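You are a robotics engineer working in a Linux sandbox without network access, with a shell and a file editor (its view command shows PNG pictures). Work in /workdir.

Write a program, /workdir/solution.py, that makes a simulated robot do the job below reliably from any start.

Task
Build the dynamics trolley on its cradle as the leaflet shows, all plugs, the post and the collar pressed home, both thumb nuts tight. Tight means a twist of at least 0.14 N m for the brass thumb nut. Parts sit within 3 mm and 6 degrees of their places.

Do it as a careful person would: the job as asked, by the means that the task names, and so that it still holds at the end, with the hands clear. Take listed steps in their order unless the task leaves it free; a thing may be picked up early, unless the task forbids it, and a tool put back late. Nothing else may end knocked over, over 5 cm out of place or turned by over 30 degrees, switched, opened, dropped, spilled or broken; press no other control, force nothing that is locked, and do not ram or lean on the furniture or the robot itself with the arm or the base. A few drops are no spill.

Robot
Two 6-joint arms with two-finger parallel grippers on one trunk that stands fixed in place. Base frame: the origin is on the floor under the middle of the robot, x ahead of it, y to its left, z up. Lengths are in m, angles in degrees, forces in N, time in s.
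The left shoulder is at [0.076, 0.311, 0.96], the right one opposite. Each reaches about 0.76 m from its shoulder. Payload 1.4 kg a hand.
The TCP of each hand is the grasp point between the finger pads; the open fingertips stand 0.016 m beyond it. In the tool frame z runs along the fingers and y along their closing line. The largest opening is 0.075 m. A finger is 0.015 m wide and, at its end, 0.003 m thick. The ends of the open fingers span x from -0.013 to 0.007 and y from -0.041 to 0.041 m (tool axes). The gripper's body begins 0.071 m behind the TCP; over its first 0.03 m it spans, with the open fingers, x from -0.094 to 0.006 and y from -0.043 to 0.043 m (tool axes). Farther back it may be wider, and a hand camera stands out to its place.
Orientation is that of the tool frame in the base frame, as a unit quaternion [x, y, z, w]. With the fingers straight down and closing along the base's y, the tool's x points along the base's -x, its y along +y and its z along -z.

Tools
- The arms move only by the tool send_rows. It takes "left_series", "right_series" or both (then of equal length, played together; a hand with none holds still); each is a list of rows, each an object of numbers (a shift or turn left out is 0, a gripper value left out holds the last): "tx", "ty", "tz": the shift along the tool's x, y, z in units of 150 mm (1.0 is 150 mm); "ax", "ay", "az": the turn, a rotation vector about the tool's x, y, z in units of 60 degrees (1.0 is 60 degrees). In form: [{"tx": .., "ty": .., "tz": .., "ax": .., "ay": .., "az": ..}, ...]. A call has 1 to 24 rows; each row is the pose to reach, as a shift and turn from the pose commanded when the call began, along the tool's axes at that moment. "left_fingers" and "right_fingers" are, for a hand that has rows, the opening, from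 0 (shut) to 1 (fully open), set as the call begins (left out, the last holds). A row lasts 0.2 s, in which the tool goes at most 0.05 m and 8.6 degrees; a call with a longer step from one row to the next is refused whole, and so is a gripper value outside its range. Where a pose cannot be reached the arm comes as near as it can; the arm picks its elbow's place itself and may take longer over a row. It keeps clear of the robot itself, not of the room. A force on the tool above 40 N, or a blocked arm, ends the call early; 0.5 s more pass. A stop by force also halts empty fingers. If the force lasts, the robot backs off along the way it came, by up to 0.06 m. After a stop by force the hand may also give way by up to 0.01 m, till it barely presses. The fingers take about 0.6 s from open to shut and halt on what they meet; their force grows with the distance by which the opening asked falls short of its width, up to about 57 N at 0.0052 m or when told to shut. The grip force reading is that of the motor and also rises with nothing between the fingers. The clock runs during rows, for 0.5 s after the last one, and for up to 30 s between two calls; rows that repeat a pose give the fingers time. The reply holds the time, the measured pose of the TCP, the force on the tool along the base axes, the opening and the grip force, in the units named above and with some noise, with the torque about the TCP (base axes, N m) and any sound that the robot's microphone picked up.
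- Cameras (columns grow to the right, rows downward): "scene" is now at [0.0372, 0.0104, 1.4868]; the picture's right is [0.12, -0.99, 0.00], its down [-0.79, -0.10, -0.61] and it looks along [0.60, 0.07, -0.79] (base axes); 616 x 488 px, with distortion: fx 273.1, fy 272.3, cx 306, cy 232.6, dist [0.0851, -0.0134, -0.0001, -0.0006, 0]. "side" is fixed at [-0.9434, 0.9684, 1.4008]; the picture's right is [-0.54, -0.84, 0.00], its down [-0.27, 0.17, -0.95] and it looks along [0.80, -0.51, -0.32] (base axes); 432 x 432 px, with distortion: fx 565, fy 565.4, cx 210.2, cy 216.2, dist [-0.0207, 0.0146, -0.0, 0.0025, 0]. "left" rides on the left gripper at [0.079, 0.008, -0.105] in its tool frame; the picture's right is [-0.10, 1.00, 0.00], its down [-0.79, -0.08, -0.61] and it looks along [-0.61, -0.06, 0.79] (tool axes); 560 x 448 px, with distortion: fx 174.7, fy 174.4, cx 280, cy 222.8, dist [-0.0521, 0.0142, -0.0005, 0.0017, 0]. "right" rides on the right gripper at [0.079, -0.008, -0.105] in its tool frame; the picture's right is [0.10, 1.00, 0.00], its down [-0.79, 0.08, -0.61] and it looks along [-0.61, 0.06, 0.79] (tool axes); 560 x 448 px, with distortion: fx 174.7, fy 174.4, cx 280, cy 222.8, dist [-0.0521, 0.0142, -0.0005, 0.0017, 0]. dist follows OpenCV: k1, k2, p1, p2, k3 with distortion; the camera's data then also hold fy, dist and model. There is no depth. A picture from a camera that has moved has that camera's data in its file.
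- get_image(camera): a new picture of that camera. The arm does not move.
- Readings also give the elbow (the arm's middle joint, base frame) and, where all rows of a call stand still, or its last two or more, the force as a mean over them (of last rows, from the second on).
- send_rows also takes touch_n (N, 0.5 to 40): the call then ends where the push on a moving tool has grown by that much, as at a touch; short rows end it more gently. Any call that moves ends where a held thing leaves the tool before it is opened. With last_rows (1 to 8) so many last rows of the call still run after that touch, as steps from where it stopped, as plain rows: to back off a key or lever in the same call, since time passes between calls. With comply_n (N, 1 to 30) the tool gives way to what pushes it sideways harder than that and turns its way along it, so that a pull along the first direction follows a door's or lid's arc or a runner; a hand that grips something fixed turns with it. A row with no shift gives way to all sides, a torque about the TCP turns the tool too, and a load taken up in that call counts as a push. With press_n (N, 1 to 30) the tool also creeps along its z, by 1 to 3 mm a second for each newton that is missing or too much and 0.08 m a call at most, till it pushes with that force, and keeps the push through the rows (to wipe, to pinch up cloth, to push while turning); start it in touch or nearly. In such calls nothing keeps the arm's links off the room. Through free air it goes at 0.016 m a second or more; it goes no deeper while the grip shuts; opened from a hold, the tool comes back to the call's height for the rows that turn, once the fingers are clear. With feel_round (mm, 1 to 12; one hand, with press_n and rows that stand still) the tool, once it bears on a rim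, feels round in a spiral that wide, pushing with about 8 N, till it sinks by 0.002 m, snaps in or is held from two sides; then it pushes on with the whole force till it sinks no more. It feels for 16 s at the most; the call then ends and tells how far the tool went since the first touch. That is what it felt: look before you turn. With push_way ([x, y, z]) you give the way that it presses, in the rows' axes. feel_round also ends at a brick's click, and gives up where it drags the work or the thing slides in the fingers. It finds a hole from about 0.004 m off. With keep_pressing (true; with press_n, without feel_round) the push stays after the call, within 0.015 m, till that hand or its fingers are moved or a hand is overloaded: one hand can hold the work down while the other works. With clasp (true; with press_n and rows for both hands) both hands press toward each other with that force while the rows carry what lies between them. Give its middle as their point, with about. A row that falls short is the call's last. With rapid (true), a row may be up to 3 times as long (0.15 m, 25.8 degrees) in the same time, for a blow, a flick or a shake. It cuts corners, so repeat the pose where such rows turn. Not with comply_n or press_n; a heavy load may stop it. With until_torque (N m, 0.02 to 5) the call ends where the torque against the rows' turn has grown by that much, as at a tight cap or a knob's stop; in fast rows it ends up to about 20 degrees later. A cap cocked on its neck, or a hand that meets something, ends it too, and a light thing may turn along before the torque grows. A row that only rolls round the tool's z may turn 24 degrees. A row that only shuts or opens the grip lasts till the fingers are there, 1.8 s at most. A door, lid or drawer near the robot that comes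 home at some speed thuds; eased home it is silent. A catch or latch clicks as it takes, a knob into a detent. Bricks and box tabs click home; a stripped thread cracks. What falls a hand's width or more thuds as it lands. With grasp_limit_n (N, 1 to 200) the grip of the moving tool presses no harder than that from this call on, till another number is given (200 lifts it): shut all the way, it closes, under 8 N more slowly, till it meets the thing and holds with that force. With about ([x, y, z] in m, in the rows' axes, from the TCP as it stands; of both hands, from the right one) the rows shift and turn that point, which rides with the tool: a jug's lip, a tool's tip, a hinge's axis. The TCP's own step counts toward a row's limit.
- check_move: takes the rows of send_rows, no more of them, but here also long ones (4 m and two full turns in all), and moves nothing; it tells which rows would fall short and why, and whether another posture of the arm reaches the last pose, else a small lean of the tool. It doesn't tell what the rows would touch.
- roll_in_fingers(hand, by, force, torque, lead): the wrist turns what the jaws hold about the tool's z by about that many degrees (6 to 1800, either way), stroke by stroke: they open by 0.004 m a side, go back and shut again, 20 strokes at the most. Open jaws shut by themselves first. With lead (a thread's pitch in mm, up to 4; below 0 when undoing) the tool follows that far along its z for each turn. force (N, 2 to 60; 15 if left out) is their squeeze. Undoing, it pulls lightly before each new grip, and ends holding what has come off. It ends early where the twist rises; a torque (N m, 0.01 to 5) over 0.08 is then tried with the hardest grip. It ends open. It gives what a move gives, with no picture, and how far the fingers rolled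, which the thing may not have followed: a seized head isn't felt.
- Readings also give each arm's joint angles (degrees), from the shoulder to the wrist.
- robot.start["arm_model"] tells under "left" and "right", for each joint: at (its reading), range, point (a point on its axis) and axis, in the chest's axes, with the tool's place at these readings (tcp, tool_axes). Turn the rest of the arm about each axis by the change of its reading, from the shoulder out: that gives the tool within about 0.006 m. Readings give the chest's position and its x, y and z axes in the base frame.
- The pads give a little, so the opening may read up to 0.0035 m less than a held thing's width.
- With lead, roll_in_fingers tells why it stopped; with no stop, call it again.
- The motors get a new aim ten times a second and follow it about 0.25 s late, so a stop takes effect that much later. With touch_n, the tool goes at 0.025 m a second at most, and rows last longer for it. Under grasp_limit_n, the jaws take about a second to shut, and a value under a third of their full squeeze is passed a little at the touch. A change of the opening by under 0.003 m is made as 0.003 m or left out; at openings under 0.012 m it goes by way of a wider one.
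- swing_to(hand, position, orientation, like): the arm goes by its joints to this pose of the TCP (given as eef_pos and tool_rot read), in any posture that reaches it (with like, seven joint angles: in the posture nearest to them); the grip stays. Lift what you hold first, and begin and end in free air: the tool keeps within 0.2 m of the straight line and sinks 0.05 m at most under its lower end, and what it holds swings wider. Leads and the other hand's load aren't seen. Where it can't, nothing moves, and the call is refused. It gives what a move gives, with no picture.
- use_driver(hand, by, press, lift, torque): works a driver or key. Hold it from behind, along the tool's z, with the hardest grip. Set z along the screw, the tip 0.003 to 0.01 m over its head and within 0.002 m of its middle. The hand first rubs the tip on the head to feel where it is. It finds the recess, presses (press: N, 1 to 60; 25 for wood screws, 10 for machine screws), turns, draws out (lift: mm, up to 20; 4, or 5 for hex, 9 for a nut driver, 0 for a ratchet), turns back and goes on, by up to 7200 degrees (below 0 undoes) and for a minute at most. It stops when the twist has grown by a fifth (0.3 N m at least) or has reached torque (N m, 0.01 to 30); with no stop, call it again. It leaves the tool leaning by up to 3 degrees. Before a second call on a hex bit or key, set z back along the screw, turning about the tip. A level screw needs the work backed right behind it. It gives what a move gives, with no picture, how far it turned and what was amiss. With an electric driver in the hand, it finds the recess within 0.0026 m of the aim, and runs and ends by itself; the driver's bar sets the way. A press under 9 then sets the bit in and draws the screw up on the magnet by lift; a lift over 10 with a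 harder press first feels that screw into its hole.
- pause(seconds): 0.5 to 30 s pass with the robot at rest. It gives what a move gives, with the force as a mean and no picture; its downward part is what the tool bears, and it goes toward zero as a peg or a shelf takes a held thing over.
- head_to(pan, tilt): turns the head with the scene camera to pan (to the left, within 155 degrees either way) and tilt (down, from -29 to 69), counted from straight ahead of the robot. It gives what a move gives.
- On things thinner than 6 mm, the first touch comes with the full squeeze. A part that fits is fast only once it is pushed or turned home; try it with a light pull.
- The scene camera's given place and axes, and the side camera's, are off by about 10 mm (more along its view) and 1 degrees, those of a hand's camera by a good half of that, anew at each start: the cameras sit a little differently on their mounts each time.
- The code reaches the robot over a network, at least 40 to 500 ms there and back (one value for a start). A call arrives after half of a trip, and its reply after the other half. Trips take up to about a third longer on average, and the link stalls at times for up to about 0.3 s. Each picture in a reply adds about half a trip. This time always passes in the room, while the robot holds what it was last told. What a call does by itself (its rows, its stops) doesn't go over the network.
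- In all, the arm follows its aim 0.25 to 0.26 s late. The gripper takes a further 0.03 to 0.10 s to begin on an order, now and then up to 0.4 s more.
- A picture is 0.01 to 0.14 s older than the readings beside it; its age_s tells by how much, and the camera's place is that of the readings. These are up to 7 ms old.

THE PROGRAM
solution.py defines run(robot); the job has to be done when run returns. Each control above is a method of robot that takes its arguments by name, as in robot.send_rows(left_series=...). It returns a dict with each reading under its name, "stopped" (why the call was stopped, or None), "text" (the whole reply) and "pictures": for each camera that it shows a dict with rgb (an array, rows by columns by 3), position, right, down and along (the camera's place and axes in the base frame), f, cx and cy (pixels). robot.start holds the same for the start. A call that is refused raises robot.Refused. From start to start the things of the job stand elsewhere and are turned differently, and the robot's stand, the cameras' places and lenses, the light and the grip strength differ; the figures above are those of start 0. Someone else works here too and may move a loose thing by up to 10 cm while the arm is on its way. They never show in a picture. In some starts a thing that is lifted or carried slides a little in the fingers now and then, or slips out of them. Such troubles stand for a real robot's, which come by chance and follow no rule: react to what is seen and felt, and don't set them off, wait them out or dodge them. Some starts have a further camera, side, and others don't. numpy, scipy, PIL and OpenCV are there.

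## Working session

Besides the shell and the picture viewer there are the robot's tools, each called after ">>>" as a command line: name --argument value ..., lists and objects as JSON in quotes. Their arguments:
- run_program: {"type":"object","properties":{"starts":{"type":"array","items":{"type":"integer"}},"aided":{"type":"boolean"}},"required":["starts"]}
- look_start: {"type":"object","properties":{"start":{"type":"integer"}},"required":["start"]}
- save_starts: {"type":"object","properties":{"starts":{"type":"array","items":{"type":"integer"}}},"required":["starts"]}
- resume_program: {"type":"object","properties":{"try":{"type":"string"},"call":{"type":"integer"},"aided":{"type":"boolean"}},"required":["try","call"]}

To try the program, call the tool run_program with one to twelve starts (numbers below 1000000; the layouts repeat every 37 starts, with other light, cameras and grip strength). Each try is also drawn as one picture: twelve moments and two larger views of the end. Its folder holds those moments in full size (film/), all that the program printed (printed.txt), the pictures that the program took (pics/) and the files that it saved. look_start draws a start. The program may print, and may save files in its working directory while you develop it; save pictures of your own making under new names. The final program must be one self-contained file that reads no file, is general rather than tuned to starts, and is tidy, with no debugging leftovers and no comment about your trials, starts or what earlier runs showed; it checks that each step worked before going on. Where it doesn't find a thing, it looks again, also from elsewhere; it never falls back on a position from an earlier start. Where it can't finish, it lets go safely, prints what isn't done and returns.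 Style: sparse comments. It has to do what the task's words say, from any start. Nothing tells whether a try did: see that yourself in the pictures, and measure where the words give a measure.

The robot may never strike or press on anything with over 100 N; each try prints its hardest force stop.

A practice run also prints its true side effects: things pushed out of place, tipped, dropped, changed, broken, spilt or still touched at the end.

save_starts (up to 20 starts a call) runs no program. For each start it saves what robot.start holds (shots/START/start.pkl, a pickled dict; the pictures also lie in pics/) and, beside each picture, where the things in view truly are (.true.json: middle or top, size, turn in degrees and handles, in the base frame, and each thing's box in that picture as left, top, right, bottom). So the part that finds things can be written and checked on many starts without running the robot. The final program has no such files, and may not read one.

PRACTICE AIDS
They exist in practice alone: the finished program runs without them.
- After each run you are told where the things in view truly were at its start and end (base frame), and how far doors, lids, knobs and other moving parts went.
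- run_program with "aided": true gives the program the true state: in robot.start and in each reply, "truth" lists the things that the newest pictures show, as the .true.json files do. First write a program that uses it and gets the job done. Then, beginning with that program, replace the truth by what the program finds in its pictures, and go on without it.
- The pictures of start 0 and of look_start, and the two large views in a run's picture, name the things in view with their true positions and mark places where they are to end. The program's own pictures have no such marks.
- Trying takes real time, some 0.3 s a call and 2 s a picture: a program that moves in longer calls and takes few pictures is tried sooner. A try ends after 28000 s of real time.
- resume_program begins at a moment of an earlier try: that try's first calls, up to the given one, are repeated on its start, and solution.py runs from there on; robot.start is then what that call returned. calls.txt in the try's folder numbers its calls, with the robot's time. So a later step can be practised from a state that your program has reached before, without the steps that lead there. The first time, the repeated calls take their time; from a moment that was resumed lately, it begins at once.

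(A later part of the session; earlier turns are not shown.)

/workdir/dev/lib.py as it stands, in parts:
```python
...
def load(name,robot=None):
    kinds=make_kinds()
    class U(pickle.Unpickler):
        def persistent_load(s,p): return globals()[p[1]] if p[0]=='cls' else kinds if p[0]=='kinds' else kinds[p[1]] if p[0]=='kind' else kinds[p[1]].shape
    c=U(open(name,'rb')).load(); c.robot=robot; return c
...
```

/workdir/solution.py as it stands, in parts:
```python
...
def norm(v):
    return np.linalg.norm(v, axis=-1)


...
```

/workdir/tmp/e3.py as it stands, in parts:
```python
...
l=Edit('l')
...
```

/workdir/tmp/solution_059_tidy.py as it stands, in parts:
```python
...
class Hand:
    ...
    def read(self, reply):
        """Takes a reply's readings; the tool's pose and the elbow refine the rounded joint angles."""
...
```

>>> run_program --starts '[357,358,359,360,361,362,363,364,365,366,367,368]'

```text
start 357: the program ran to its end; ended at 2478 s after 1432 calls; force stops 0; side effects: none; picture: runs/059_start357/film.png
truly, at the start (base frame, m): wheel set middle [0.302, 0.334, 0.785], turned -81.0 degrees; wheel set middle [0.314, 0.257, 0.785], turned -81.0 degrees; ballast block middle [0.413, 0.335, 0.772], turned -81.0 degrees; trolley deck middle [0.486, 0.285, 0.779], turned -81.0 degrees; brass mass middle [0.391, -0.282, 0.776], turned -174.0 degrees; brass mass middle [0.399, -0.362, 0.776], turned -174.0 degrees; red mass middle [0.408, -0.441, 0.777], turned -174.0 degrees; timing card middle [0.534, -0.347, 0.789], turned -84.0 degrees; axle keeper middle [0.28, 0.104, 0.749], turned 19.0 degrees; brass thumb nut middle [0.316, -0.285, 0.769], turned -174.0 degrees; axle keeper middle [0.24, 0.175, 0.749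], turned 125.0 degrees; brass thumb nut middle [0.323, -0.35, 0.769], turned -174.0 degrees; mass post middle [0.334, -0.454, 0.778], turned -174.0 degrees; grip collar middle [0.329, -0.405, 0.769], turned -174.0 degrees; card clip middle [0.46, -0.269, 0.773], turned -84.0 degrees; red buffer middle [0.477, -0.428, 0.766], turned -84.0 degrees
truly, at the end (base frame, m): wheel set middle [0.437, -0.138, 0.786], turned 90.0 degrees; wheel set middle [0.438, 0.038, 0.786], turned -90.0 degrees; ballast block middle [0.438, -0.05, 0.789], turned -90.0 degrees; trolley deck middle [0.437, -0.049, 0.812], turned -90.0 degrees; brass mass middle [0.437, -0.049, 0.823], turned -150.0 degrees; brass mass middle [0.437, -0.049, 0.83], turned -135.0 degrees; red mass middle [0.437, -0.049, 0.839], turned -120.0 degrees; timing card middle [0.437, 0.042, 0.859], turned 90.0 degrees; axle keeper middle [0.438, 0.038, 0.792], turned 90.0 degrees; brass thumb nut middle [0.438, 0.002, 0.818], turned -55.0 degrees; axle keeper middle [0.437, -0.138, 0.792], turned 90.0 degrees; brass thumb nut middle [0.438, -0.102, 0.818], turned -138.0 degrees; mass post middle [0.437, -0.049, 0.836], turned -119.0 degrees; grip collar middle [0.437, -0.049, 0.852], turned 129.0 degrees; card clip middle [0.437, 0.041, 0.827], turned -90.0 degrees; red buffer middle [0.437, -0.179, 0.795], turned -90.0 degrees
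The trolley is built.

start 358: the program ran to its end; ended at 2596 s after 1517 calls; force stops 0; side effects: none; picture: runs/059_start358/film.png
truly, at the start (base frame, m): wheel set middle [0.342, 0.466, 0.785], turned -87.0 degrees; wheel set middle [0.346, 0.388, 0.785], turned -87.0 degrees; ballast block middle [0.453, 0.456, 0.772], turned -87.0 degrees; trolley deck middle [0.521, 0.399, 0.779], turned -87.0 degrees; brass mass middle [0.382, -0.191, 0.776], turned -172.0 degrees; brass mass middle [0.393, -0.27, 0.776], turned -172.0 degrees; red mass middle [0.405, -0.349, 0.777], turned -172.0 degrees; timing card middle [0.527, -0.251, 0.789], turned -82.0 degrees; axle keeper middle [0.321, 0.305, 0.764], turned -87.0 degrees; brass thumb nut middle [0.307, -0.196, 0.769], turned -172.0 degrees; axle keeper middle [0.381, 0.309, 0.764], turned -87.0 degrees; brass thumb nut middle [0.316, -0.261, 0.769], turned -172.0 degrees; mass post middle [0.331, -0.365, 0.778], turned -172.0 degrees; grip collar middle [0.324, -0.315, 0.769], turned -172.0 degrees; card clip middle [0.451, -0.176, 0.773], turned -82.0 degrees; red buffer middle [0.473, -0.334, 0.766], turned -82.0 degrees
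truly, at the end (base frame, m): wheel set middle [0.437, -0.038, 0.786], turned 89.0 degrees; wheel set middle [0.439, 0.138, 0.786], turned 89.0 degrees; ballast block middle [0.438, 0.05, 0.789], turned -90.0 degrees; trolley deck middle [0.439, 0.05, 0.812], turned -90.0 degrees; brass mass middle [0.439, 0.05, 0.823], turned -151.0 degrees; brass mass middle [0.438, 0.05, 0.83], turned -135.0 degrees; red mass middle [0.438, 0.049, 0.839], turned -120.0 degrees; timing card middle [0.44, 0.14, 0.86], turned -90.0 degrees; axle keeper middle [0.438, 0.137, 0.792], turned -90.0 degrees; brass thumb nut middle [0.438, 0.102, 0.818], turned 139.0 degrees; axle keeper middle [0.437, -0.038, 0.792], turned -90.0 degrees; brass thumb nut middle [0.438, -0.002, 0.818], turned -56.0 degrees; mass post middle [0.439, 0.05, 0.836], turned -119.0 degrees; grip collar middle [0.439, 0.05, 0.852], turned -71.0 degrees; card clip middle [0.44, 0.14, 0.828], turned -90.0 degrees; red buffer middle [0.437, -0.08, 0.795], turned -90.0 degrees
Fitting the wheel set, attempt 1: the right arm fell short.
The trolley is built.

start 359: the program ran to its end; ended at 2958 s after 1874 calls; force stops 0; side effects: none; picture: runs/059_start359/film.png
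truly, at the start (base frame, m): wheel set middle [0.341, 0.389, 0.785], turned -83.0 degrees; wheel set middle [0.351, 0.311, 0.785], turned -83.0 degrees; ballast block middle [0.452, 0.387, 0.772], turned -83.0 degrees; trolley deck middle [0.524, 0.336, 0.779], turned -83.0 degrees; brass mass middle [0.339, -0.23, 0.776], turned -174.0 degrees; brass mass middle [0.348, -0.31, 0.776], turned -174.0 degrees; red mass middle [0.357, -0.39, 0.777], turned -174.0 degrees; timing card middle [0.482, -0.295, 0.789], turned -84.0 degrees; axle keeper middle [0.332, 0.227, 0.764], turned -83.0 degrees; brass thumb nut middle [0.264, -0.234, 0.769], turned -174.0 degrees; axle keeper middle [0.391, 0.235, 0.764], turned -83.0 degrees; brass thumb nut middle [0.271, -0.298, 0.769], turned -174.0 degrees; mass post middle [0.283, -0.403, 0.778], turned -174.0 degrees; grip collar middle [0.277, -0.353, 0.769], turned -174.0 degrees; card clip middle [0.408, -0.218, 0.773], turned -84.0 degrees; red buffer middle [0.426, -0.376, 0.766], turned -84.0 degrees
truly, at the end (base frame, m): wheel set middle [0.438, -0.088, 0.786], turned 90.0 degrees; wheel set middle [0.439, 0.088, 0.786], turned -90.0 degrees; ballast block middle [0.438, 0.0, 0.789], turned -90.0 degrees; trolley deck middle [0.438, 0.0, 0.812], turned -90.0 degrees; brass mass middle [0.438, 0.0, 0.823], turned -134.0 degrees; brass mass middle [0.438, 0.0, 0.83], turned -119.0 degrees; red mass middle [0.438, 0.0, 0.839], turned -103.0 degrees; timing card middle [0.438, 0.089, 0.859], turned 91.0 degrees; axle keeper middle [0.438, 0.088, 0.792], turned -90.0 degrees; brass thumb nut middle [0.438, 0.052, 0.818], turned 90.0 degrees; axle keeper middle [0.437, -0.088, 0.792], turned -90.0 degrees; brass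 thumb nut middle [0.438, -0.052, 0.818], turned -176.0 degrees; mass post middle [0.438, 0.0, 0.835], turned -90.0 degrees; grip collar middle [0.438, 0.0, 0.852], turned 146.0 degrees; card clip middle [0.438, 0.09, 0.827], turned -90.0 degrees; red buffer middle [0.437, -0.13, 0.796], turned -90.0 degrees
Fitting the buffer, attempt 1: the buffer does not go in.
The trolley is built.

start 360: the program ran to its end; ended at 2929 s after 1587 calls; force stops 0; side effects: none; picture: runs/059_start360/film.png
truly, at the start (base frame, m): wheel set middle [0.308, 0.376, 0.785], turned -93.0 degrees; wheel set middle [0.304, 0.298, 0.785], turned -93.0 degrees; ballast block middle [0.417, 0.355, 0.772], turned -93.0 degrees; trolley deck middle [0.479, 0.292, 0.779], turned -93.0 degrees; brass mass middle [0.36, -0.282, 0.776], turned -178.0 degrees; brass mass middle [0.362, -0.362, 0.776], turned -178.0 degrees; red mass middle [0.364, -0.442, 0.777], turned -178.0 degrees; timing card middle [0.497, -0.358, 0.789], turned -88.0 degrees; axle keeper middle [0.27, 0.219, 0.764], turned -93.0 degrees; brass thumb nut middle [0.285, -0.279, 0.769], turned -178.0 degrees; axle keeper middle [0.33, 0.216, 0.764], turned -93.0 degrees; brass thumb nut middle [0.287, -0.344, 0.769], turned -178.0 degrees; mass post middle [0.29, -0.449, 0.778], turned -178.0 degrees; grip collar middle [0.288, -0.399, 0.769], turned -178.0 degrees; card clip middle [0.43, -0.275, 0.773], turned -88.0 degrees; red buffer middle [0.434, -0.434, 0.766], turned -88.0 degrees
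truly, at the end (base frame, m): wheel set middle [0.438, -0.138, 0.786], turned 90.0 degrees; wheel set middle [0.437, 0.038, 0.786], turned 90.0 degrees; ballast block middle [0.437, -0.05, 0.789], turned -90.0 degrees; trolley deck middle [0.437, -0.049, 0.812], turned -90.0 degrees; brass mass middle [0.437, -0.05, 0.823], turned 165.0 degrees; brass mass middle [0.437, -0.049, 0.83], turned -76.0 degrees; red mass middle [0.437, -0.049, 0.839], turned -118.0 degrees; timing card middle [0.438, 0.04, 0.859], turned 90.0 degrees; axle keeper middle [0.438, 0.038, 0.792], turned -90.0 degrees; brass thumb nut middle [0.438, 0.002, 0.818], turned 124.0 degrees; axle keeper middle [0.438, -0.138, 0.792], turned -90.0 degrees; brass thumb nut middle [0.438, -0.102, 0.818], turned -139.0 degrees; mass post middle [0.437, -0.049, 0.835], turned -147.0 degrees; grip collar middle [0.437, -0.049, 0.852], turned -167.0 degrees; card clip middle [0.437, 0.041, 0.827], turned -90.0 degrees; red buffer middle [0.437, -0.18, 0.796], turned -90.0 degrees
The trolley is built.

start 361: the program ran to its end; ended at 2966 s after 2104 calls; force stops 1, the hardest at 40 N; side effects: none; picture: runs/059_start361/film.png
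truly, at the start (base frame, m): wheel set middle [0.34, 0.338, 0.785], turned -91.0 degrees; wheel set middle [0.338, 0.26, 0.785], turned -91.0 degrees; ballast block middle [0.45, 0.319, 0.772], turned -91.0 degrees; trolley deck middle [0.513, 0.257, 0.779], turned -91.0 degrees; brass mass middle [0.444, -0.279, 0.776], turned -179.0 degrees; brass mass middle [0.445, -0.359, 0.776], turned -179.0 degrees; red mass middle [0.446, -0.439, 0.777], turned -179.0 degrees; timing card middle [0.58, -0.358, 0.789], turned -89.0 degrees; axle keeper middle [0.417, 0.398, 0.749], turned -4.0 degrees; brass thumb nut middle [0.369, -0.275, 0.769], turned -179.0 degrees; axle keeper middle [0.366, 0.178, 0.764], turned -91.0 degrees; brass thumb nut middle [0.37, -0.34, 0.769], turned -179.0 degrees; mass post middle [0.371, -0.445, 0.778], turned -179.0 degrees; grip collar middle [0.371, -0.395, 0.769], turned -179.0 degrees; card clip middle [0.514, -0.274, 0.773], turned -89.0 degrees; red buffer middle [0.516, -0.433, 0.766], turned -89.0 degrees
truly, at the end (base frame, m): wheel set middle [0.488, -0.138, 0.786], turned 90.0 degrees; wheel set middle [0.489, 0.038, 0.786], turned -90.0 degrees; ballast block middle [0.488, -0.05, 0.789], turned -90.0 degrees; trolley deck middle [0.488, -0.049, 0.812], turned -89.0 degrees; brass mass middle [0.488, -0.049, 0.823], turned -149.0 degrees; brass mass middle [0.488, -0.049, 0.83], turned -150.0 degrees; red mass middle [0.488, -0.049, 0.839], turned -134.0 degrees; timing card middle [0.488, 0.04, 0.86], turned 90.0 degrees; axle keeper middle [0.489, 0.038, 0.792], turned -90.0 degrees; brass thumb nut middle [0.488, 0.002, 0.818], turned -167.0 degrees; axle keeper middle [0.488, -0.138, 0.792], turned -90.0 degrees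; brass thumb nut middle [0.488, -0.102, 0.818], turned -104.0 degrees; mass post middle [0.488, -0.049, 0.835], turned -134.0 degrees; grip collar middle [0.488, -0.049, 0.852], turned -128.0 degrees; card clip middle [0.488, 0.041, 0.827], turned -89.0 degrees; red buffer middle [0.487, -0.18, 0.796], turned -90.0 degrees
Fitting the keeper, attempt 1: the right arm stopped: stopped in row 3 (right hand): the force on the tool passed its limit at 40 N (the readings are from after the stop); the commanded pose is now the measured one.
Fitting the nut, attempt 1: the nut does not go in.
The trolley is built.

start 362: the program ran to its end; ended at 2939 s after 1693 calls; force stops 0; side effects: none; picture: runs/059_start362/film.png
truly, at the start (base frame, m): wheel set middle [0.384, 0.347, 0.785], turned -87.0 degrees; wheel set middle [0.388, 0.269, 0.785], turned -87.0 degrees; ballast block middle [0.495, 0.337, 0.772], turned -87.0 degrees; trolley deck middle [0.563, 0.28, 0.779], turned -87.0 degrees; brass mass middle [0.49, -0.28, 0.776], turned -176.0 degrees; brass mass middle [0.495, -0.36, 0.776], turned -176.0 degrees; red mass middle [0.5, -0.439, 0.777], turned -176.0 degrees; timing card middle [0.63, -0.351, 0.789], turned -86.0 degrees; axle keeper middle [0.4, 0.117, 0.749], turned -2.0 degrees; brass thumb nut middle [0.415, -0.279, 0.769], turned -176.0 degrees; axle keeper middle [0.422, 0.19, 0.764], turned -87.0 degrees; brass thumb nut middle [0.419, -0.344, 0.769], turned -176.0 degrees; mass post middle [0.426, -0.449, 0.778], turned -176.0 degrees; grip collar middle [0.423, -0.399, 0.769], turned -176.0 degrees; card clip middle [0.56, -0.271, 0.773], turned -86.0 degrees; red buffer middle [0.57, -0.43, 0.766], turned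 -86.0 degrees
truly, at the end (base frame, m): wheel set middle [0.537, -0.138, 0.786], turned 90.0 degrees; wheel set middle [0.538, 0.038, 0.786], turned -90.0 degrees; ballast block middle [0.537, -0.05, 0.789], turned -90.0 degrees; trolley deck middle [0.538, -0.051, 0.812], turned -90.0 degrees; brass mass middle [0.538, -0.051, 0.823], turned -150.0 degrees; brass mass middle [0.538, -0.052, 0.83], turned -136.0 degrees; red mass middle [0.538, -0.052, 0.839], turned -136.0 degrees; timing card middle [0.538, 0.038, 0.859], turned 91.0 degrees; axle keeper middle [0.538, 0.037, 0.792], turned -90.0 degrees; brass thumb nut middle [0.538, 0.002, 0.818], turned -177.0 degrees; axle keeper middle [0.537, -0.139, 0.792], turned -90.0 degrees; brass thumb nut middle [0.537, -0.102, 0.818], turned -139.0 degrees; mass post middle [0.538, -0.051, 0.836], turned -124.0 degrees; grip collar middle [0.538, -0.052, 0.852], turned -131.0 degrees; card clip middle [0.538, 0.039, 0.827], turned -90.0 degrees; red buffer middle [0.537, -0.18, 0.795], turned -90.0 degrees
The trolley is built.

start 363: the program ran to its end; ended at 2642 s after 1592 calls; force stops 1, the hardest at 40 N; side effects: none; picture: runs/059_start363/film.png
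truly, at the start (base frame, m): wheel set middle [0.491, 0.499, 0.785], turned -91.0 degrees; wheel set middle [0.491, 0.421, 0.785], turned -91.0 degrees; ballast block middle [0.601, 0.483, 0.772], turned -91.0 degrees; trolley deck middle [0.666, 0.422, 0.779], turned -91.0 degrees; brass mass middle [0.493, -0.138, 0.776], turned -171.0 degrees; brass mass middle [0.506, -0.217, 0.776], turned -171.0 degrees; red mass middle [0.519, -0.296, 0.777], turned -171.0 degrees; timing card middle [0.639, -0.195, 0.789], turned -81.0 degrees; axle keeper middle [0.46, 0.341, 0.764], turned -91.0 degrees; brass thumb nut middle [0.418, -0.145, 0.769], turned -171.0 degrees; axle keeper middle [0.473, 0.27, 0.749], turned 29.0 degrees; brass thumb nut middle [0.428, -0.209, 0.769], turned -171.0 degrees; mass post middle [0.445, -0.313, 0.778], turned -171.0 degrees; grip collar middle [0.437, -0.264, 0.769], turned -171.0 degrees; card clip middle [0.561, -0.122, 0.773], turned -81.0 degrees; red buffer middle [0.587, -0.279, 0.766], turned -81.0 degrees
truly, at the end (base frame, m): wheel set middle [0.588, 0.012, 0.786], turned 90.0 degrees; wheel set middle [0.588, 0.188, 0.786], turned -90.0 degrees; ballast block middle [0.588, 0.1, 0.789], turned -90.0 degrees; trolley deck middle [0.588, 0.1, 0.812], turned -90.0 degrees; brass mass middle [0.588, 0.1, 0.823], turned -135.0 degrees; brass mass middle [0.588, 0.1, 0.83], turned -164.0 degrees; red mass middle [0.588, 0.1, 0.839], turned -134.0 degrees; timing card middle [0.588, 0.189, 0.86], turned -90.0 degrees; axle keeper middle [0.588, 0.012, 0.792], turned -90.0 degrees; brass thumb nut middle [0.588, 0.152, 0.818], turned -120.0 degrees; axle keeper middle [0.588, 0.188, 0.792], turned 90.0 degrees; brass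 thumb nut middle [0.588, 0.048, 0.818], turned -155.0 degrees; mass post middle [0.588, 0.1, 0.835], turned -167.0 degrees; grip collar middle [0.588, 0.1, 0.852], turned -157.0 degrees; card clip middle [0.588, 0.19, 0.827], turned -90.0 degrees; red buffer middle [0.587, -0.03, 0.795], turned -90.0 degrees
The trolley is built.

start 364: the program ran to its end; ended at 2748 s after 1514 calls; force stops 0; side effects: none; picture: runs/059_start364/film.png
truly, at the start (base frame, m): wheel set middle [0.389, 0.493, 0.785], turned -90.0 degrees; wheel set middle [0.389, 0.415, 0.785], turned -90.0 degrees; ballast block middle [0.499, 0.478, 0.772], turned -90.0 degrees; trolley deck middle [0.564, 0.418, 0.779], turned -90.0 degrees; brass mass middle [0.5, -0.132, 0.776], turned -179.0 degrees; brass mass middle [0.502, -0.212, 0.776], turned -179.0 degrees; red mass middle [0.504, -0.292, 0.777], turned -179.0 degrees; timing card middle [0.637, -0.209, 0.789], turned -89.0 degrees; axle keeper middle [0.36, 0.334, 0.764], turned -90.0 degrees; brass thumb nut middle [0.425, -0.129, 0.769], turned -179.0 degrees; axle keeper middle [0.42, 0.335, 0.764], turned -90.0 degrees; brass thumb nut middle [0.426, -0.194, 0.769], turned -179.0 degrees; mass post middle [0.429, -0.299, 0.778], turned -179.0 degrees; grip collar middle [0.428, -0.249, 0.769], turned -179.0 degrees; card clip middle [0.57, -0.125, 0.773], turned -89.0 degrees; red buffer middle [0.574, -0.285, 0.766], turned -89.0 degrees
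truly, at the end (base frame, m): wheel set middle [0.538, 0.011, 0.786], turned 90.0 degrees; wheel set middle [0.538, 0.187, 0.786], turned 90.0 degrees; ballast block middle [0.538, 0.099, 0.789], turned -90.0 degrees; trolley deck middle [0.538, 0.099, 0.812], turned -90.0 degrees; brass mass middle [0.538, 0.099, 0.823], turned -150.0 degrees; brass mass middle [0.538, 0.098, 0.83], turned -59.0 degrees; red mass middle [0.538, 0.098, 0.839], turned -138.0 degrees; timing card middle [0.537, 0.189, 0.859], turned -89.0 degrees; axle keeper middle [0.538, 0.187, 0.792], turned -90.0 degrees; brass thumb nut middle [0.538, 0.151, 0.818], turned -139.0 degrees; axle keeper middle [0.537, 0.011, 0.792], turned -90.0 degrees; brass thumb nut middle [0.538, 0.047, 0.818], turned 176.0 degrees; mass post middle [0.538, 0.099, 0.835], turned -137.0 degrees; grip collar middle [0.538, 0.099, 0.852], turned -108.0 degrees; card clip middle [0.538, 0.189, 0.827], turned -90.0 degrees; red buffer middle [0.537, -0.03, 0.795], turned -90.0 degrees
Fitting the brass mass, attempt 1: the right arm stopped: stopped in row 6 (right hand): the held thing left the tool; the commanded pose is now the measured one.
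The trolley is built.

start 365: the program ran to its end; ended at 3743 s after 2251 calls; force stops 0; side effects: none; picture: runs/059_start365/film.png
truly, at the start (base frame, m): wheel set middle [0.444, 0.375, 0.785], turned -102.0 degrees; wheel set middle [0.428, 0.299, 0.785], turned -102.0 degrees; ballast block middle [0.548, 0.337, 0.772], turned -102.0 degrees; trolley deck middle [0.6, 0.265, 0.779], turned -102.0 degrees; brass mass middle [0.43, -0.293, 0.776], turned -178.0 degrees; brass mass middle [0.433, -0.373, 0.776], turned -178.0 degrees; red mass middle [0.435, -0.453, 0.777], turned -178.0 degrees; timing card middle [0.567, -0.369, 0.789], turned -88.0 degrees; axle keeper middle [0.382, 0.226, 0.764], turned -102.0 degrees; brass thumb nut middle [0.355, -0.291, 0.769], turned -178.0 degrees; axle keeper middle [0.441, 0.214, 0.764], turned -102.0 degrees; brass thumb nut middle [0.357, -0.355, 0.769], turned -178.0 degrees; mass post middle [0.36, -0.46, 0.778], turned -178.0 degrees; grip collar middle [0.359, -0.41, 0.769], turned -178.0 degrees; card clip middle [0.5, -0.286, 0.773], turned -88.0 degrees; red buffer middle [0.505, -0.445, 0.766], turned -88.0 degrees
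truly, at the end (base frame, m): wheel set middle [0.537, -0.138, 0.786], turned 90.0 degrees; wheel set middle [0.538, 0.038, 0.786], turned 90.0 degrees; ballast block middle [0.537, -0.05, 0.789], turned -90.0 degrees; trolley deck middle [0.538, -0.05, 0.812], turned -89.0 degrees; brass mass middle [0.537, -0.05, 0.823], turned -151.0 degrees; brass mass middle [0.537, -0.05, 0.83], turned -133.0 degrees; red mass middle [0.537, -0.05, 0.839], turned -120.0 degrees; timing card middle [0.536, 0.041, 0.859], turned 91.0 degrees; axle keeper middle [0.538, 0.037, 0.792], turned -90.0 degrees; brass thumb nut middle [0.538, 0.002, 0.818], turned -110.0 degrees; axle keeper middle [0.537, -0.139, 0.792], turned -90.0 degrees; brass thumb nut middle [0.537, -0.102, 0.818], turned -146.0 degrees; mass post middle [0.538, -0.05, 0.835], turned -122.0 degrees; grip collar middle [0.538, -0.05, 0.852], turned -171.0 degrees; card clip middle [0.537, 0.04, 0.827], turned -89.0 degrees; red buffer middle [0.537, -0.18, 0.795], turned -90.0 degrees
Fitting the keeper, attempt 1: the keeper does not go in.
Fitting the keeper, attempt 2: the keeper does not go in.
The trolley is built.

start 366: the program ran to its end; ended at 2735 s after 1565 calls; force stops 0; side effects: none; picture: runs/059_start366/film.png
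truly, at the start (base frame, m): wheel set middle [0.473, 0.341, 0.785], turned -90.0 degrees; wheel set middle [0.473, 0.263, 0.785], turned -90.0 degrees; ballast block middle [0.583, 0.325, 0.772], turned -90.0 degrees; trolley deck middle [0.648, 0.265, 0.779], turned -90.0 degrees; brass mass middle [0.507, -0.286, 0.776], turned -179.0 degrees; brass mass middle [0.508, -0.366, 0.776], turned -179.0 degrees; red mass middle [0.508, -0.446, 0.777], turned -179.0 degrees; timing card middle [0.643, -0.365, 0.789], turned -89.0 degrees; axle keeper middle [0.443, 0.182, 0.764], turned -90.0 degrees; brass thumb nut middle [0.432, -0.282, 0.769], turned -179.0 degrees; axle keeper middle [0.58, 0.121, 0.749], turned 31.0 degrees; brass thumb nut middle [0.432, -0.347, 0.769], turned -179.0 degrees; mass post middle [0.433, -0.452, 0.778], turned -179.0 degrees; grip collar middle [0.433, -0.402, 0.769], turned -179.0 degrees; card clip middle [0.577, -0.28, 0.773], turned -89.0 degrees; red buffer middle [0.578, -0.44, 0.766], turned -89.0 degrees
truly, at the end (base frame, m): wheel set middle [0.587, -0.138, 0.786], turned 90.0 degrees; wheel set middle [0.589, 0.038, 0.786], turned 90.0 degrees; ballast block middle [0.588, -0.05, 0.789], turned -90.0 degrees; trolley deck middle [0.588, -0.051, 0.812], turned -90.0 degrees; brass mass middle [0.588, -0.051, 0.823], turned -150.0 degrees; brass mass middle [0.588, -0.052, 0.83], turned -134.0 degrees; red mass middle [0.588, -0.052, 0.839], turned -134.0 degrees; timing card middle [0.589, 0.038, 0.859], turned 89.0 degrees; axle keeper middle [0.587, -0.139, 0.792], turned -90.0 degrees; brass thumb nut middle [0.588, 0.001, 0.818], turned -167.0 degrees; axle keeper middle [0.588, 0.037, 0.792], turned -90.0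 degrees; brass thumb nut middle [0.587, -0.103, 0.818], turned -155.0 degrees; mass post middle [0.588, -0.051, 0.835], turned -134.0 degrees; grip collar middle [0.588, -0.051, 0.852], turned -140.0 degrees; card clip middle [0.589, 0.039, 0.827], turned -90.0 degrees; red buffer middle [0.587, -0.18, 0.796], turned -90.0 degrees
The trolley is built.

start 367: the program ran to its end; ended at 2795 s after 1509 calls; force stops 0; side effects: none; picture: runs/059_start367/film.png
truly, at the start (base frame, m): wheel set middle [0.426, 0.47, 0.785], turned -89.0 degrees; wheel set middle [0.427, 0.392, 0.785], turned -89.0 degrees; ballast block middle [0.536, 0.456, 0.772], turned -89.0 degrees; trolley deck middle [0.602, 0.397, 0.779], turned -89.0 degrees; brass mass middle [0.449, -0.123, 0.776], turned -177.0 degrees; brass mass middle [0.453, -0.203, 0.776], turned -177.0 degrees; red mass middle [0.458, -0.282, 0.777], turned -177.0 degrees; timing card middle [0.588, -0.195, 0.789], turned -87.0 degrees; axle keeper middle [0.399, 0.31, 0.764], turned -89.0 degrees; brass thumb nut middle [0.373, -0.122, 0.769], turned -177.0 degrees; axle keeper middle [0.339, 0.352, 0.749], turned -86.0 degrees; brass thumb nut middle [0.377, -0.187, 0.769], turned -177.0 degrees; mass post middle [0.383, -0.292, 0.778], turned -177.0 degrees; grip collar middle [0.38, -0.242, 0.769], turned -177.0 degrees; card clip middle [0.518, -0.114, 0.773], turned -87.0 degrees; red buffer middle [0.527, -0.273, 0.766], turned -87.0 degrees
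truly, at the end (base frame, m): wheel set middle [0.538, 0.012, 0.786], turned 90.0 degrees; wheel set middle [0.539, 0.188, 0.786], turned 89.0 degrees; ballast block middle [0.538, 0.099, 0.789], turned -90.0 degrees; trolley deck middle [0.538, 0.1, 0.812], turned -90.0 degrees; brass mass middle [0.538, 0.1, 0.823], turned -150.0 degrees; brass mass middle [0.538, 0.1, 0.83], turned -148.0 degrees; red mass middle [0.538, 0.1, 0.839], turned -136.0 degrees; timing card middle [0.538, 0.19, 0.86], turned -89.0 degrees; axle keeper middle [0.537, 0.012, 0.792], turned 90.0 degrees; brass thumb nut middle [0.538, 0.152, 0.818], turned -116.0 degrees; axle keeper middle [0.539, 0.187, 0.792], turned 90.0 degrees; brass thumb nut middle [0.538, 0.048, 0.818], turned 174.0 degrees; mass post middle [0.538, 0.1, 0.835], turned -90.0 degrees; grip collar middle [0.538, 0.1, 0.852], turned -91.0 degrees; card clip middle [0.538, 0.19, 0.827], turned -90.0 degrees; red buffer middle [0.537, -0.03, 0.795], turned -90.0 degrees
Fitting the keeper, attempt 1: the keeper has slid in the fingers.
Fitting the tow eye, attempt 1: the tow eye has slid in the fingers.
The trolley is built.

start 368: the program ran to its end; ended at 2543 s after 1667 calls; force stops 0; side effects: none; picture: runs/059_start368/film.png
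truly, at the start (base frame, m): wheel set middle [0.491, 0.433, 0.785], turned -102.0 degrees; wheel set middle [0.475, 0.356, 0.785], turned -102.0 degrees; ballast block middle [0.595, 0.395, 0.772], turned -102.0 degrees; trolley deck middle [0.647, 0.323, 0.779], turned -102.0 degrees; brass mass middle [0.491, -0.229, 0.776], turned -176.0 degrees; brass mass middle [0.497, -0.309, 0.776], turned -176.0 degrees; red mass middle [0.502, -0.389, 0.777], turned -176.0 degrees; timing card middle [0.631, -0.3, 0.789], turned -86.0 degrees; axle keeper middle [0.429, 0.283, 0.764], turned -102.0 degrees; brass thumb nut middle [0.416, -0.229, 0.769], turned -176.0 degrees; axle keeper middle [0.488, 0.271, 0.764], turned -102.0 degrees; brass thumb nut middle [0.421, -0.294, 0.769], turned -176.0 degrees; mass post middle [0.428, -0.399, 0.778], turned -176.0 degrees; grip collar middle [0.424, -0.349, 0.769], turned -176.0 degrees; card clip middle [0.561, -0.22, 0.773], turned -86.0 degrees; red buffer middle [0.572, -0.379, 0.766], turned -86.0 degrees
truly, at the end (base frame, m): wheel set middle [0.588, -0.088, 0.786], turned -90.0 degrees; wheel set middle [0.589, 0.088, 0.786], turned -90.0 degrees; ballast block middle [0.588, 0.001, 0.789], turned -90.0 degrees; trolley deck middle [0.589, -0.001, 0.812], turned -90.0 degrees; brass mass middle [0.589, -0.001, 0.823], turned -149.0 degrees; brass mass middle [0.588, -0.001, 0.83], turned -151.0 degrees; red mass middle [0.588, -0.001, 0.839], turned -136.0 degrees; timing card middle [0.589, 0.089, 0.86], turned 89.0 degrees; axle keeper middle [0.589, 0.088, 0.792], turned -90.0 degrees; brass thumb nut middle [0.588, 0.052, 0.818], turned 148.0 degrees; axle keeper middle [0.587, -0.088, 0.792], turned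 -90.0 degrees; brass thumb nut middle [0.588, -0.052, 0.818], turned -161.0 degrees; mass post middle [0.588, -0.001, 0.836], turned -134.0 degrees; grip collar middle [0.588, -0.001, 0.852], turned -125.0 degrees; card clip middle [0.589, 0.09, 0.827], turned -90.0 degrees; red buffer middle [0.587, -0.129, 0.796], turned -90.0 degrees
Fitting the ballast, attempt 1: the left fingers missed the ballast.
The trolley is built.
```

```bash
cd /workdir; ls runs/059_start357 runs/059_start357/film; ls runs/059_start357/pics | tail -8; head -5 runs/059_start357/calls.txt | cut -c1-300; cat src/k_turn.py; grep -il "crack" runs/059_*/*.txt runs/057_*/log.txt; grep -ic "thud" runs/059_*/calls.txt runs/057_*/log.txt
```

```text
runs/059_start357:
calls.txt
film
film.png
pics
printed.txt
solution.py

runs/059_start357/film:
00_0s.png
01_77s.png
02_153s.png
03_342s.png
04_553s.png
05_757s.png
06_953s.png
07_1288s.png
08_1665s.png
09_1954s.png
10_2163s.png
11_2478s.png
960_right.json
960_right.png
962_right.json
962_right.png
964_right.json
964_right.png
986_right.json
986_right.png
1 1.0 s swing_to
2 2.0 s swing_to
3 6.8 s send_rows
4 9.4 s send_rows
5 10.7 s head_to
class Turner(Fitter):
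    """Screws the thumb nuts down."""

    THREAD, FULL_TURN, NOTCH = 5.8, 2150, 15
    # The twist is taken well over the 0.14 N m that are asked, since the joints feel it only roughly.
    SQUEEZE, TIGHT = 42, 0.22

    def strokes(self, nut, seat):
        """A hand, and its grips in the seat's frame along the longest clockwise stroke that it can make."""
        poses, widths, costs, *_ = nut.kind.grips
        chosen = np.flatnonzero((poses[:, 2, 2] < -0.3) & (costs < costs.min() + 1))
        best, count = (-np.inf, None, None), len(nut.kind.same)
        for hand in self.hands:
            stand = Stand(self, hand, nut, seat, poses[chosen], widths[chosen] + 4, 6, 1)
            for n, i in enumerate(chosen):
                ring = np.tile(stand.costs[n], 2)
                for first, length in itertools.product(range(count), range(4, 12)):
                    merit = length - 1.5 * ring[first:first + length].max() - 2 * costs[i]
                    if merit > best[0]:
                        tools = stand.tools[n, (first + np.arange(length)[::-1]) % count]
                        gap = self.gaps(tools, hand_points(hand.name, widths[i] + PLAY + 4), 6.5, [nut]).min()
                        steady = np.abs(np.diff(hand.joints(tools), axis=0)).max() < 1
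                        merit -= 0.7 * (6.5 - gap)
                        if steady and gap > 2.5 and merit > best[0]:
                            best = merit, hand, inv(seat) @ tools
        if best[1] is None:
            raise Trouble('no hand can turn the nut')
        return best[1:]

    def nut_place(self, nut, turned):
        return at(z=-self.THREAD * min(turned / self.FULL_TURN, 1)) @ nut.place

    def arc(self, hand, nut, grips, advance):
        """Joint angles along a stroke, which follows the thread and bears down a little."""
        places = [self.nut_place(nut, nut.turned + advance * k) for k in range(len(grips))]
        return [hand.nearest(T) for T in at(z=-0.5) @ nut.carrier.pose @ np.array(places) @ grips]

    def twists(self, hand, nut, path):
        """Makes a stroke by half notches and yields the clockwise twist that the joints give at each."""
        for before, q in zip(path, path[1:]):
            for half in np.linspace(before, q, 5)[1:].reshape(2, 2, 6):
                self.follow(hand, list(half), free=False)
                yield (hand.torque + np.cross(hand.pose[:3, 3] - nut.pose[:3, 3], hand.force) / 1000)[2]

    def tighten(self, nut):
        hand, grips = self.strokes(nut, nut.carrier.pose @ self.nut_place(nut, np.inf))
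        width, sweep = nut.kind.grips.widths[0], self.NOTCH * (len(grips) - 1)
        first = Grip(hand, grips[0], width + 4)
        self.advance(nut, first, self.approach(nut, first), 0)

        def rewind():
            self.relax(hand, width + PLAY + 4)
            self.follow(hand, self.arc(hand, nut, grips, 0)[-2::-1], free=False)

        def take_hold():
            nut.local = self.nut_place(nut, nut.turned)
            if nut.turned % 500 < sweep:
                self.look(hand, *self.surroundings(nut))
            tool = nut.pose @ grips[0]
            self.settle(hand, tool, apply(tool, (0, 0, 12)), spread(1.3, 2), 3)
            self.shut(hand, nut, width, self.SQUEEZE)

        while nut.turned + sweep < self.FULL_TURN:
            take_hold()
            self.follow(hand, self.arc(hand, nut, grips, self.NOTCH)[1:], free=False)
            nut.turned += sweep
            rewind()
        # Strokes with open fingers tell how much of the twist is the joints' own friction.
        idle = []
        for _ in range(2):
            idle.append(list(self.twists(hand, nut, self.arc(hand, nut, grips, 0))))
            rewind()
        felt, limit, tight = [0], nut.turned + sweep + 450, False
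        while nut.turned < limit and not tight:
            take_hold()
            for twist, friction in zip(self.twists(hand, nut, self.arc(hand, nut, grips, self.NOTCH)), np.mean(idle, 0)):
                nut.turned += self.NOTCH / 2
                felt.append(twist - friction)
                tight = np.mean(felt[-2:]) > self.TIGHT + 0.08 * (nut.turned < self.FULL_TURN + 20)
                if tight:
                    break
            else:
                rewind()
        self.let_go(hand)
        nut.put(nut.carrier, self.nut_place(nut, np.inf), spread((0.3, 0.3, 2.5), 0.5))
        self.look(hand, *self.family(self.cradle))
        left = self.height(nut) + self.THREAD
        if not tight or left > 2.5:
            nut.turned = self.FULL_TURN * np.clip(1 - left / self.THREAD, 0, 0.9)
            raise Trouble('the nut is not tight')
        nut.put(nut.carrier, self.nut_place(nut, np.inf), spread(0.3, 0.5))
runs/059_start357/calls.txt:0
runs/059_start358/calls.txt:0
runs/059_start359/calls.txt:0
runs/059_start360/calls.txt:0
runs/059_start361/calls.txt:0
runs/059_start362/calls.txt:0
runs/059_start363/calls.txt:0
runs/059_start364/calls.txt:0
runs/059_start365/calls.txt:0
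runs/059_start366/calls.txt:0
runs/059_start367/calls.txt:0
runs/059_start368/calls.txt:0
runs/057_start345/log.txt:0
runs/057_start346/log.txt:0
runs/057_start347/log.txt:0
runs/057_start348/log.txt:0
runs/057_start349/log.txt:0
runs/057_start350/log.txt:0
runs/057_start351/log.txt:0
runs/057_start352/log.txt:0
runs/057_start353/log.txt:0
runs/057_start354/log.txt:0
runs/057_start355/log.txt:0
runs/057_start356/log.txt:0
```

View /workdir/runs/059_start364/film.png

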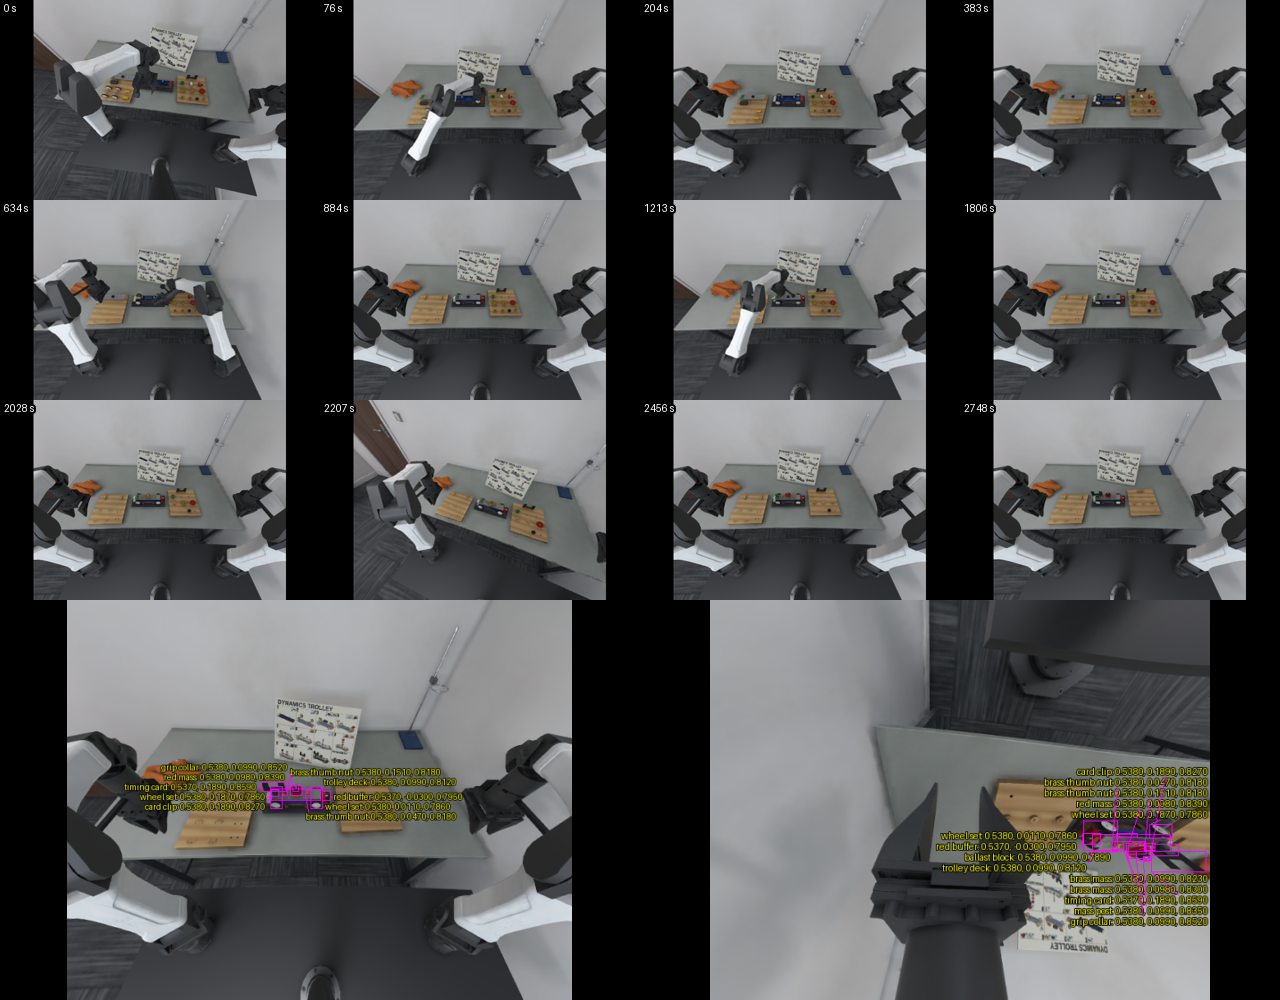

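```bash
cd /workdir && cat > tmp/ends.py <<'E'
import glob,json,os,re,cv2,numpy as np
C={357:(.438,-.05),358:(.438,.05),359:(.438,0),360:(.438,-.05),361:(.488,-.05),362:(.538,-.05),363:(.588,.1),364:(.538,.1),365:(.538,-.05),366:(.588,-.05),367:(.538,.1),368:(.588,0)}
ims=[]
for s,(x,y) in C.items():
    fs=sorted((f for f in glob.glob(f'runs/059_start{s}/pics/*.png') if 'left' in f or 'right' in f),key=lambda f:int(os.path.basename(f).split('_')[0]))
    best=None
    for f in fs[-6:]:
        j=json.load(open(f[:-4]+'.json')); j=j.get('camera',j) if isinstance(j.get('camera'),dict) else j
        p=np.array([x,y+.11,.815])-j['position']; l=np.array([p@j['right'],p@j['down'],p@j['along']])
        if l[2]<.02: continue
        u,v=l[:2]/l[2]*j.get('f',j.get('fx'))+(j['cx'],j['cy']); sc=np.linalg.norm(p)+.6*p[1]
        if 60<u<500 and 50<v<400 and (best is None or sc<best[0]): best=sc,f,u,v,j['down'][2]
    _,f,u,v,d=best; im=cv2.imread(f); u=int(np.clip(u,110,450)); v=int(np.clip(v,90,358))
    im=cv2.resize(im[v-90:v+90,u-110:u+110],None,fx=2,fy=2,interpolation=cv2.INTER_CUBIC)
    if d>0: im=cv2.rotate(im,cv2.ROTATE_180)
    cv2.putText(im,f'{s} {os.path.basename(f)} of {os.path.basename(fs[-1])}',(4,16),0,.5,(0,255,255),1); ims.append(im)
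cv2.imwrite('tmp/a.png',np.vstack([np.hstack(ims[k:k+4]) for k in (0,4,8)]))
E
python3 tmp/ends.py; for s in 345 346 347 348 349 350 351 353 354 355 356; do echo -n "$s snaps $(grep -c 'heard: snap' runs/057_start$s/log.txt) | "; grep -B8 "DONE [89] nut" runs/057_start$s/log.txt | grep -B2 "BEDDED" | grep twists | sed 's/.*\[\(.*\)\].*/\1/' | awk '{printf "%s %s ; ", $(NF-1), $NF}'; echo; done; cmp solution.py runs/059_start357/solution.py && echo same
```

```text
345 snaps 7 | 0.28 0.39 ; 0.29 0.35 ; 
346 snaps 7 | 0.38 0.44 ; 0.28 0.35 ; 
347 snaps 7 | 0.30 0.41 ; 0.31 0.37 ; 
348 snaps 7 | 0.34 0.47 ; 0.30 0.45 ; 
349 snaps 7 | 0.25 0.38 ; 0.29 0.30 ; 
350 snaps 7 | 0.28 0.34 ; 0.30 0.34 ; 
351 snaps 7 | 0.26 0.36 ; 0.21 0.32 ; 
353 snaps 7 | 0.31 0.34 ; 0.36 0.33 ; 
354 snaps 7 | 0.36 0.28 ; 0.35 0.39 ; 
355 snaps 7 | 0.19 0.30 ; 0.32 0.35 ; 
356 snaps 7 | 0.25 0.37 ; 0.25 0.36 ; 
same
```

View /workdir/tmp/a.png

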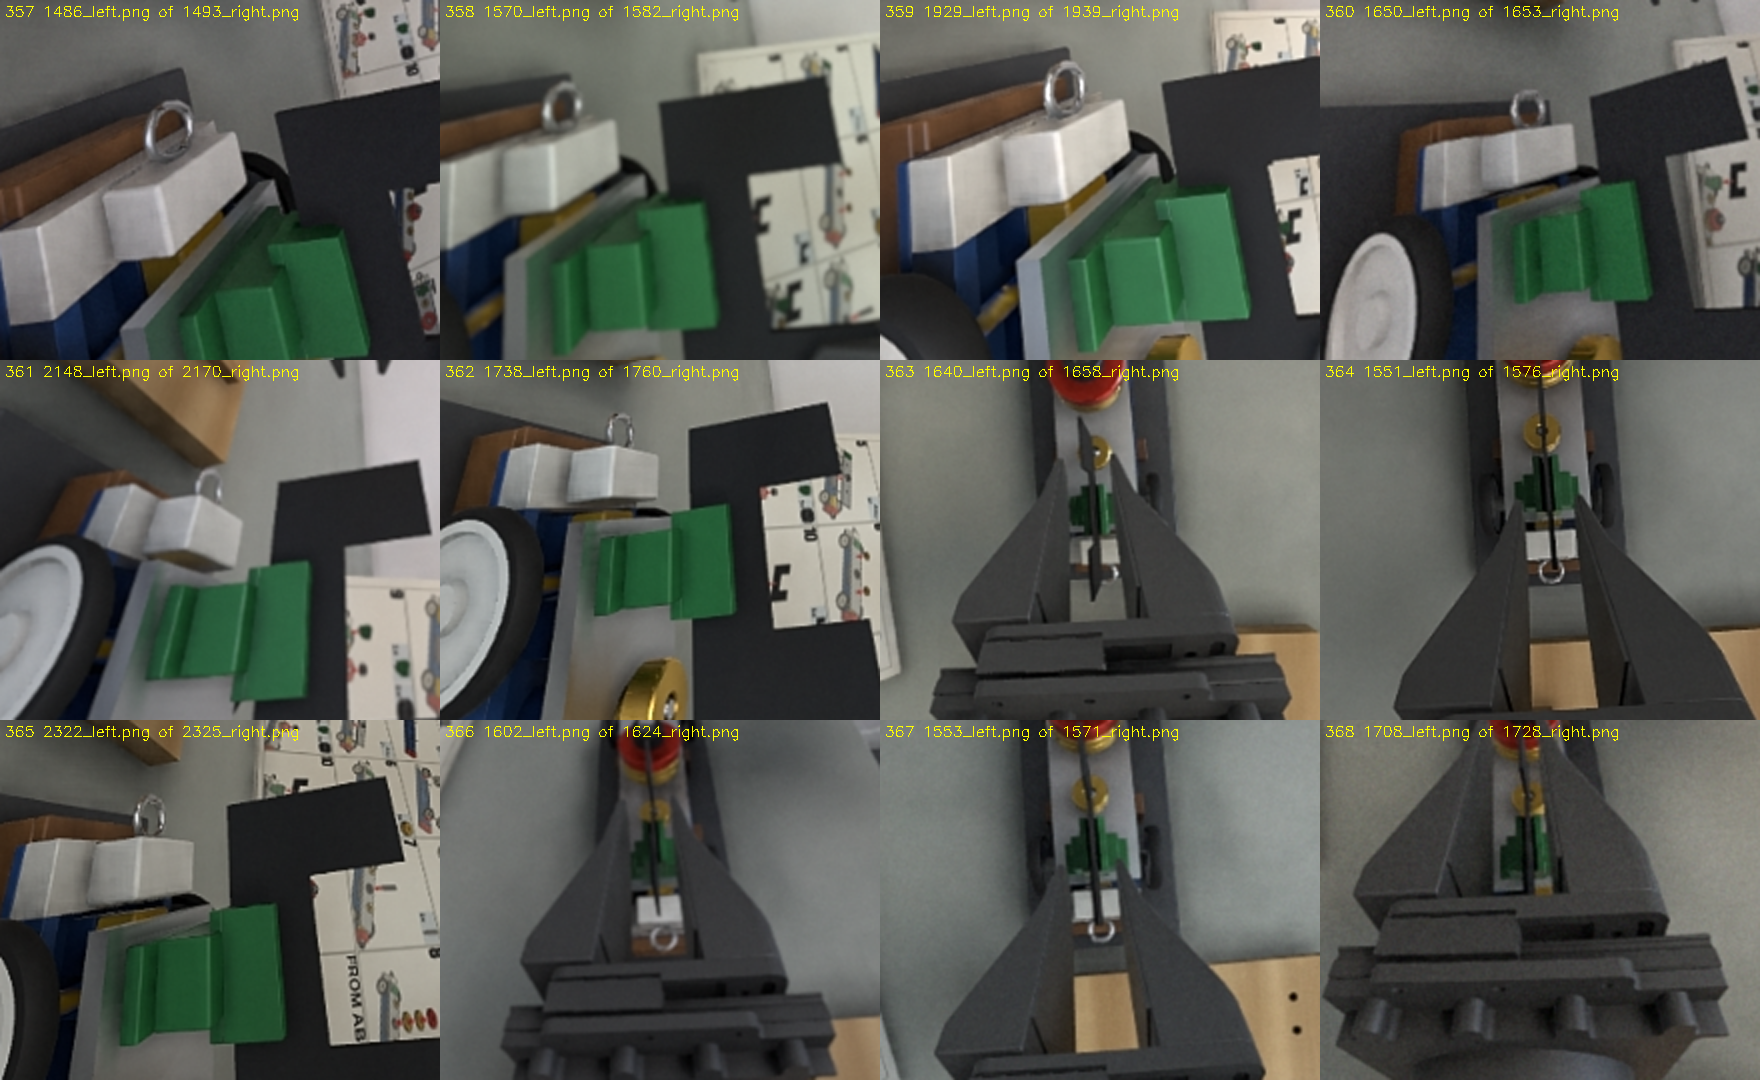

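```bash
cd /workdir && python3 - <<'E'
import glob,json,os,cv2,numpy as np
fs=sorted((f for f in glob.glob('runs/059_start368/pics/*.png') if 'left' in f or 'right' in f),key=lambda f:int(os.path.basename(f).split('_')[0]))
out=[]
for f in fs[-60:]:
    j=json.load(open(f[:-4]+'.json')); p=np.array([.588,.12,.8])-j['position']; l=np.array([p@j['right'],p@j['down'],p@j['along']])
    if l[2]<.02: continue
    u,v=l[:2]/l[2]*j.get('f',j.get('fx'))+(j['cx'],j['cy'])
    if 60<u<500 and 50<v<260: out.append((np.linalg.norm(p),f,u,v))
ims=[]
for _,f,u,v in sorted(out)[:2]+out[-2:]:
    im=cv2.imread(f); u=int(np.clip(u,70,490)); v=int(np.clip(v,60,388))
    im=cv2.resize(im[v-60:v+60,u-70:u+70],None,fx=3,fy=3,interpolation=cv2.INTER_CUBIC); cv2.putText(im,os.path.basename(f),(4,16),0,.5,(0,255,255),1); ims.append(im)
cv2.imwrite('tmp/a.png',np.hstack(ims))
E
grep -n -i -E "truth|aided|debug|trial|todo:|layout|\bopen\(|sleep|start [0-9]" solution.py; awk 'length>140' solution.py | wc -l; python3 - <<'E'
import ast,re
s=open('/workdir/solution.py').read(); t=ast.parse(s)
print('unused:',[n.name for n in ast.walk(t) if isinstance(n,(ast.FunctionDef,ast.ClassDef)) and len(re.findall(r'\b'+n.name+r'\b',s))<2])
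E
cmp solution.py tmp/solution_059_tidy.py && echo unchanged
```

```text
802:        while todo:
2899:        while self.todo:
2
unused: []
unchanged
```

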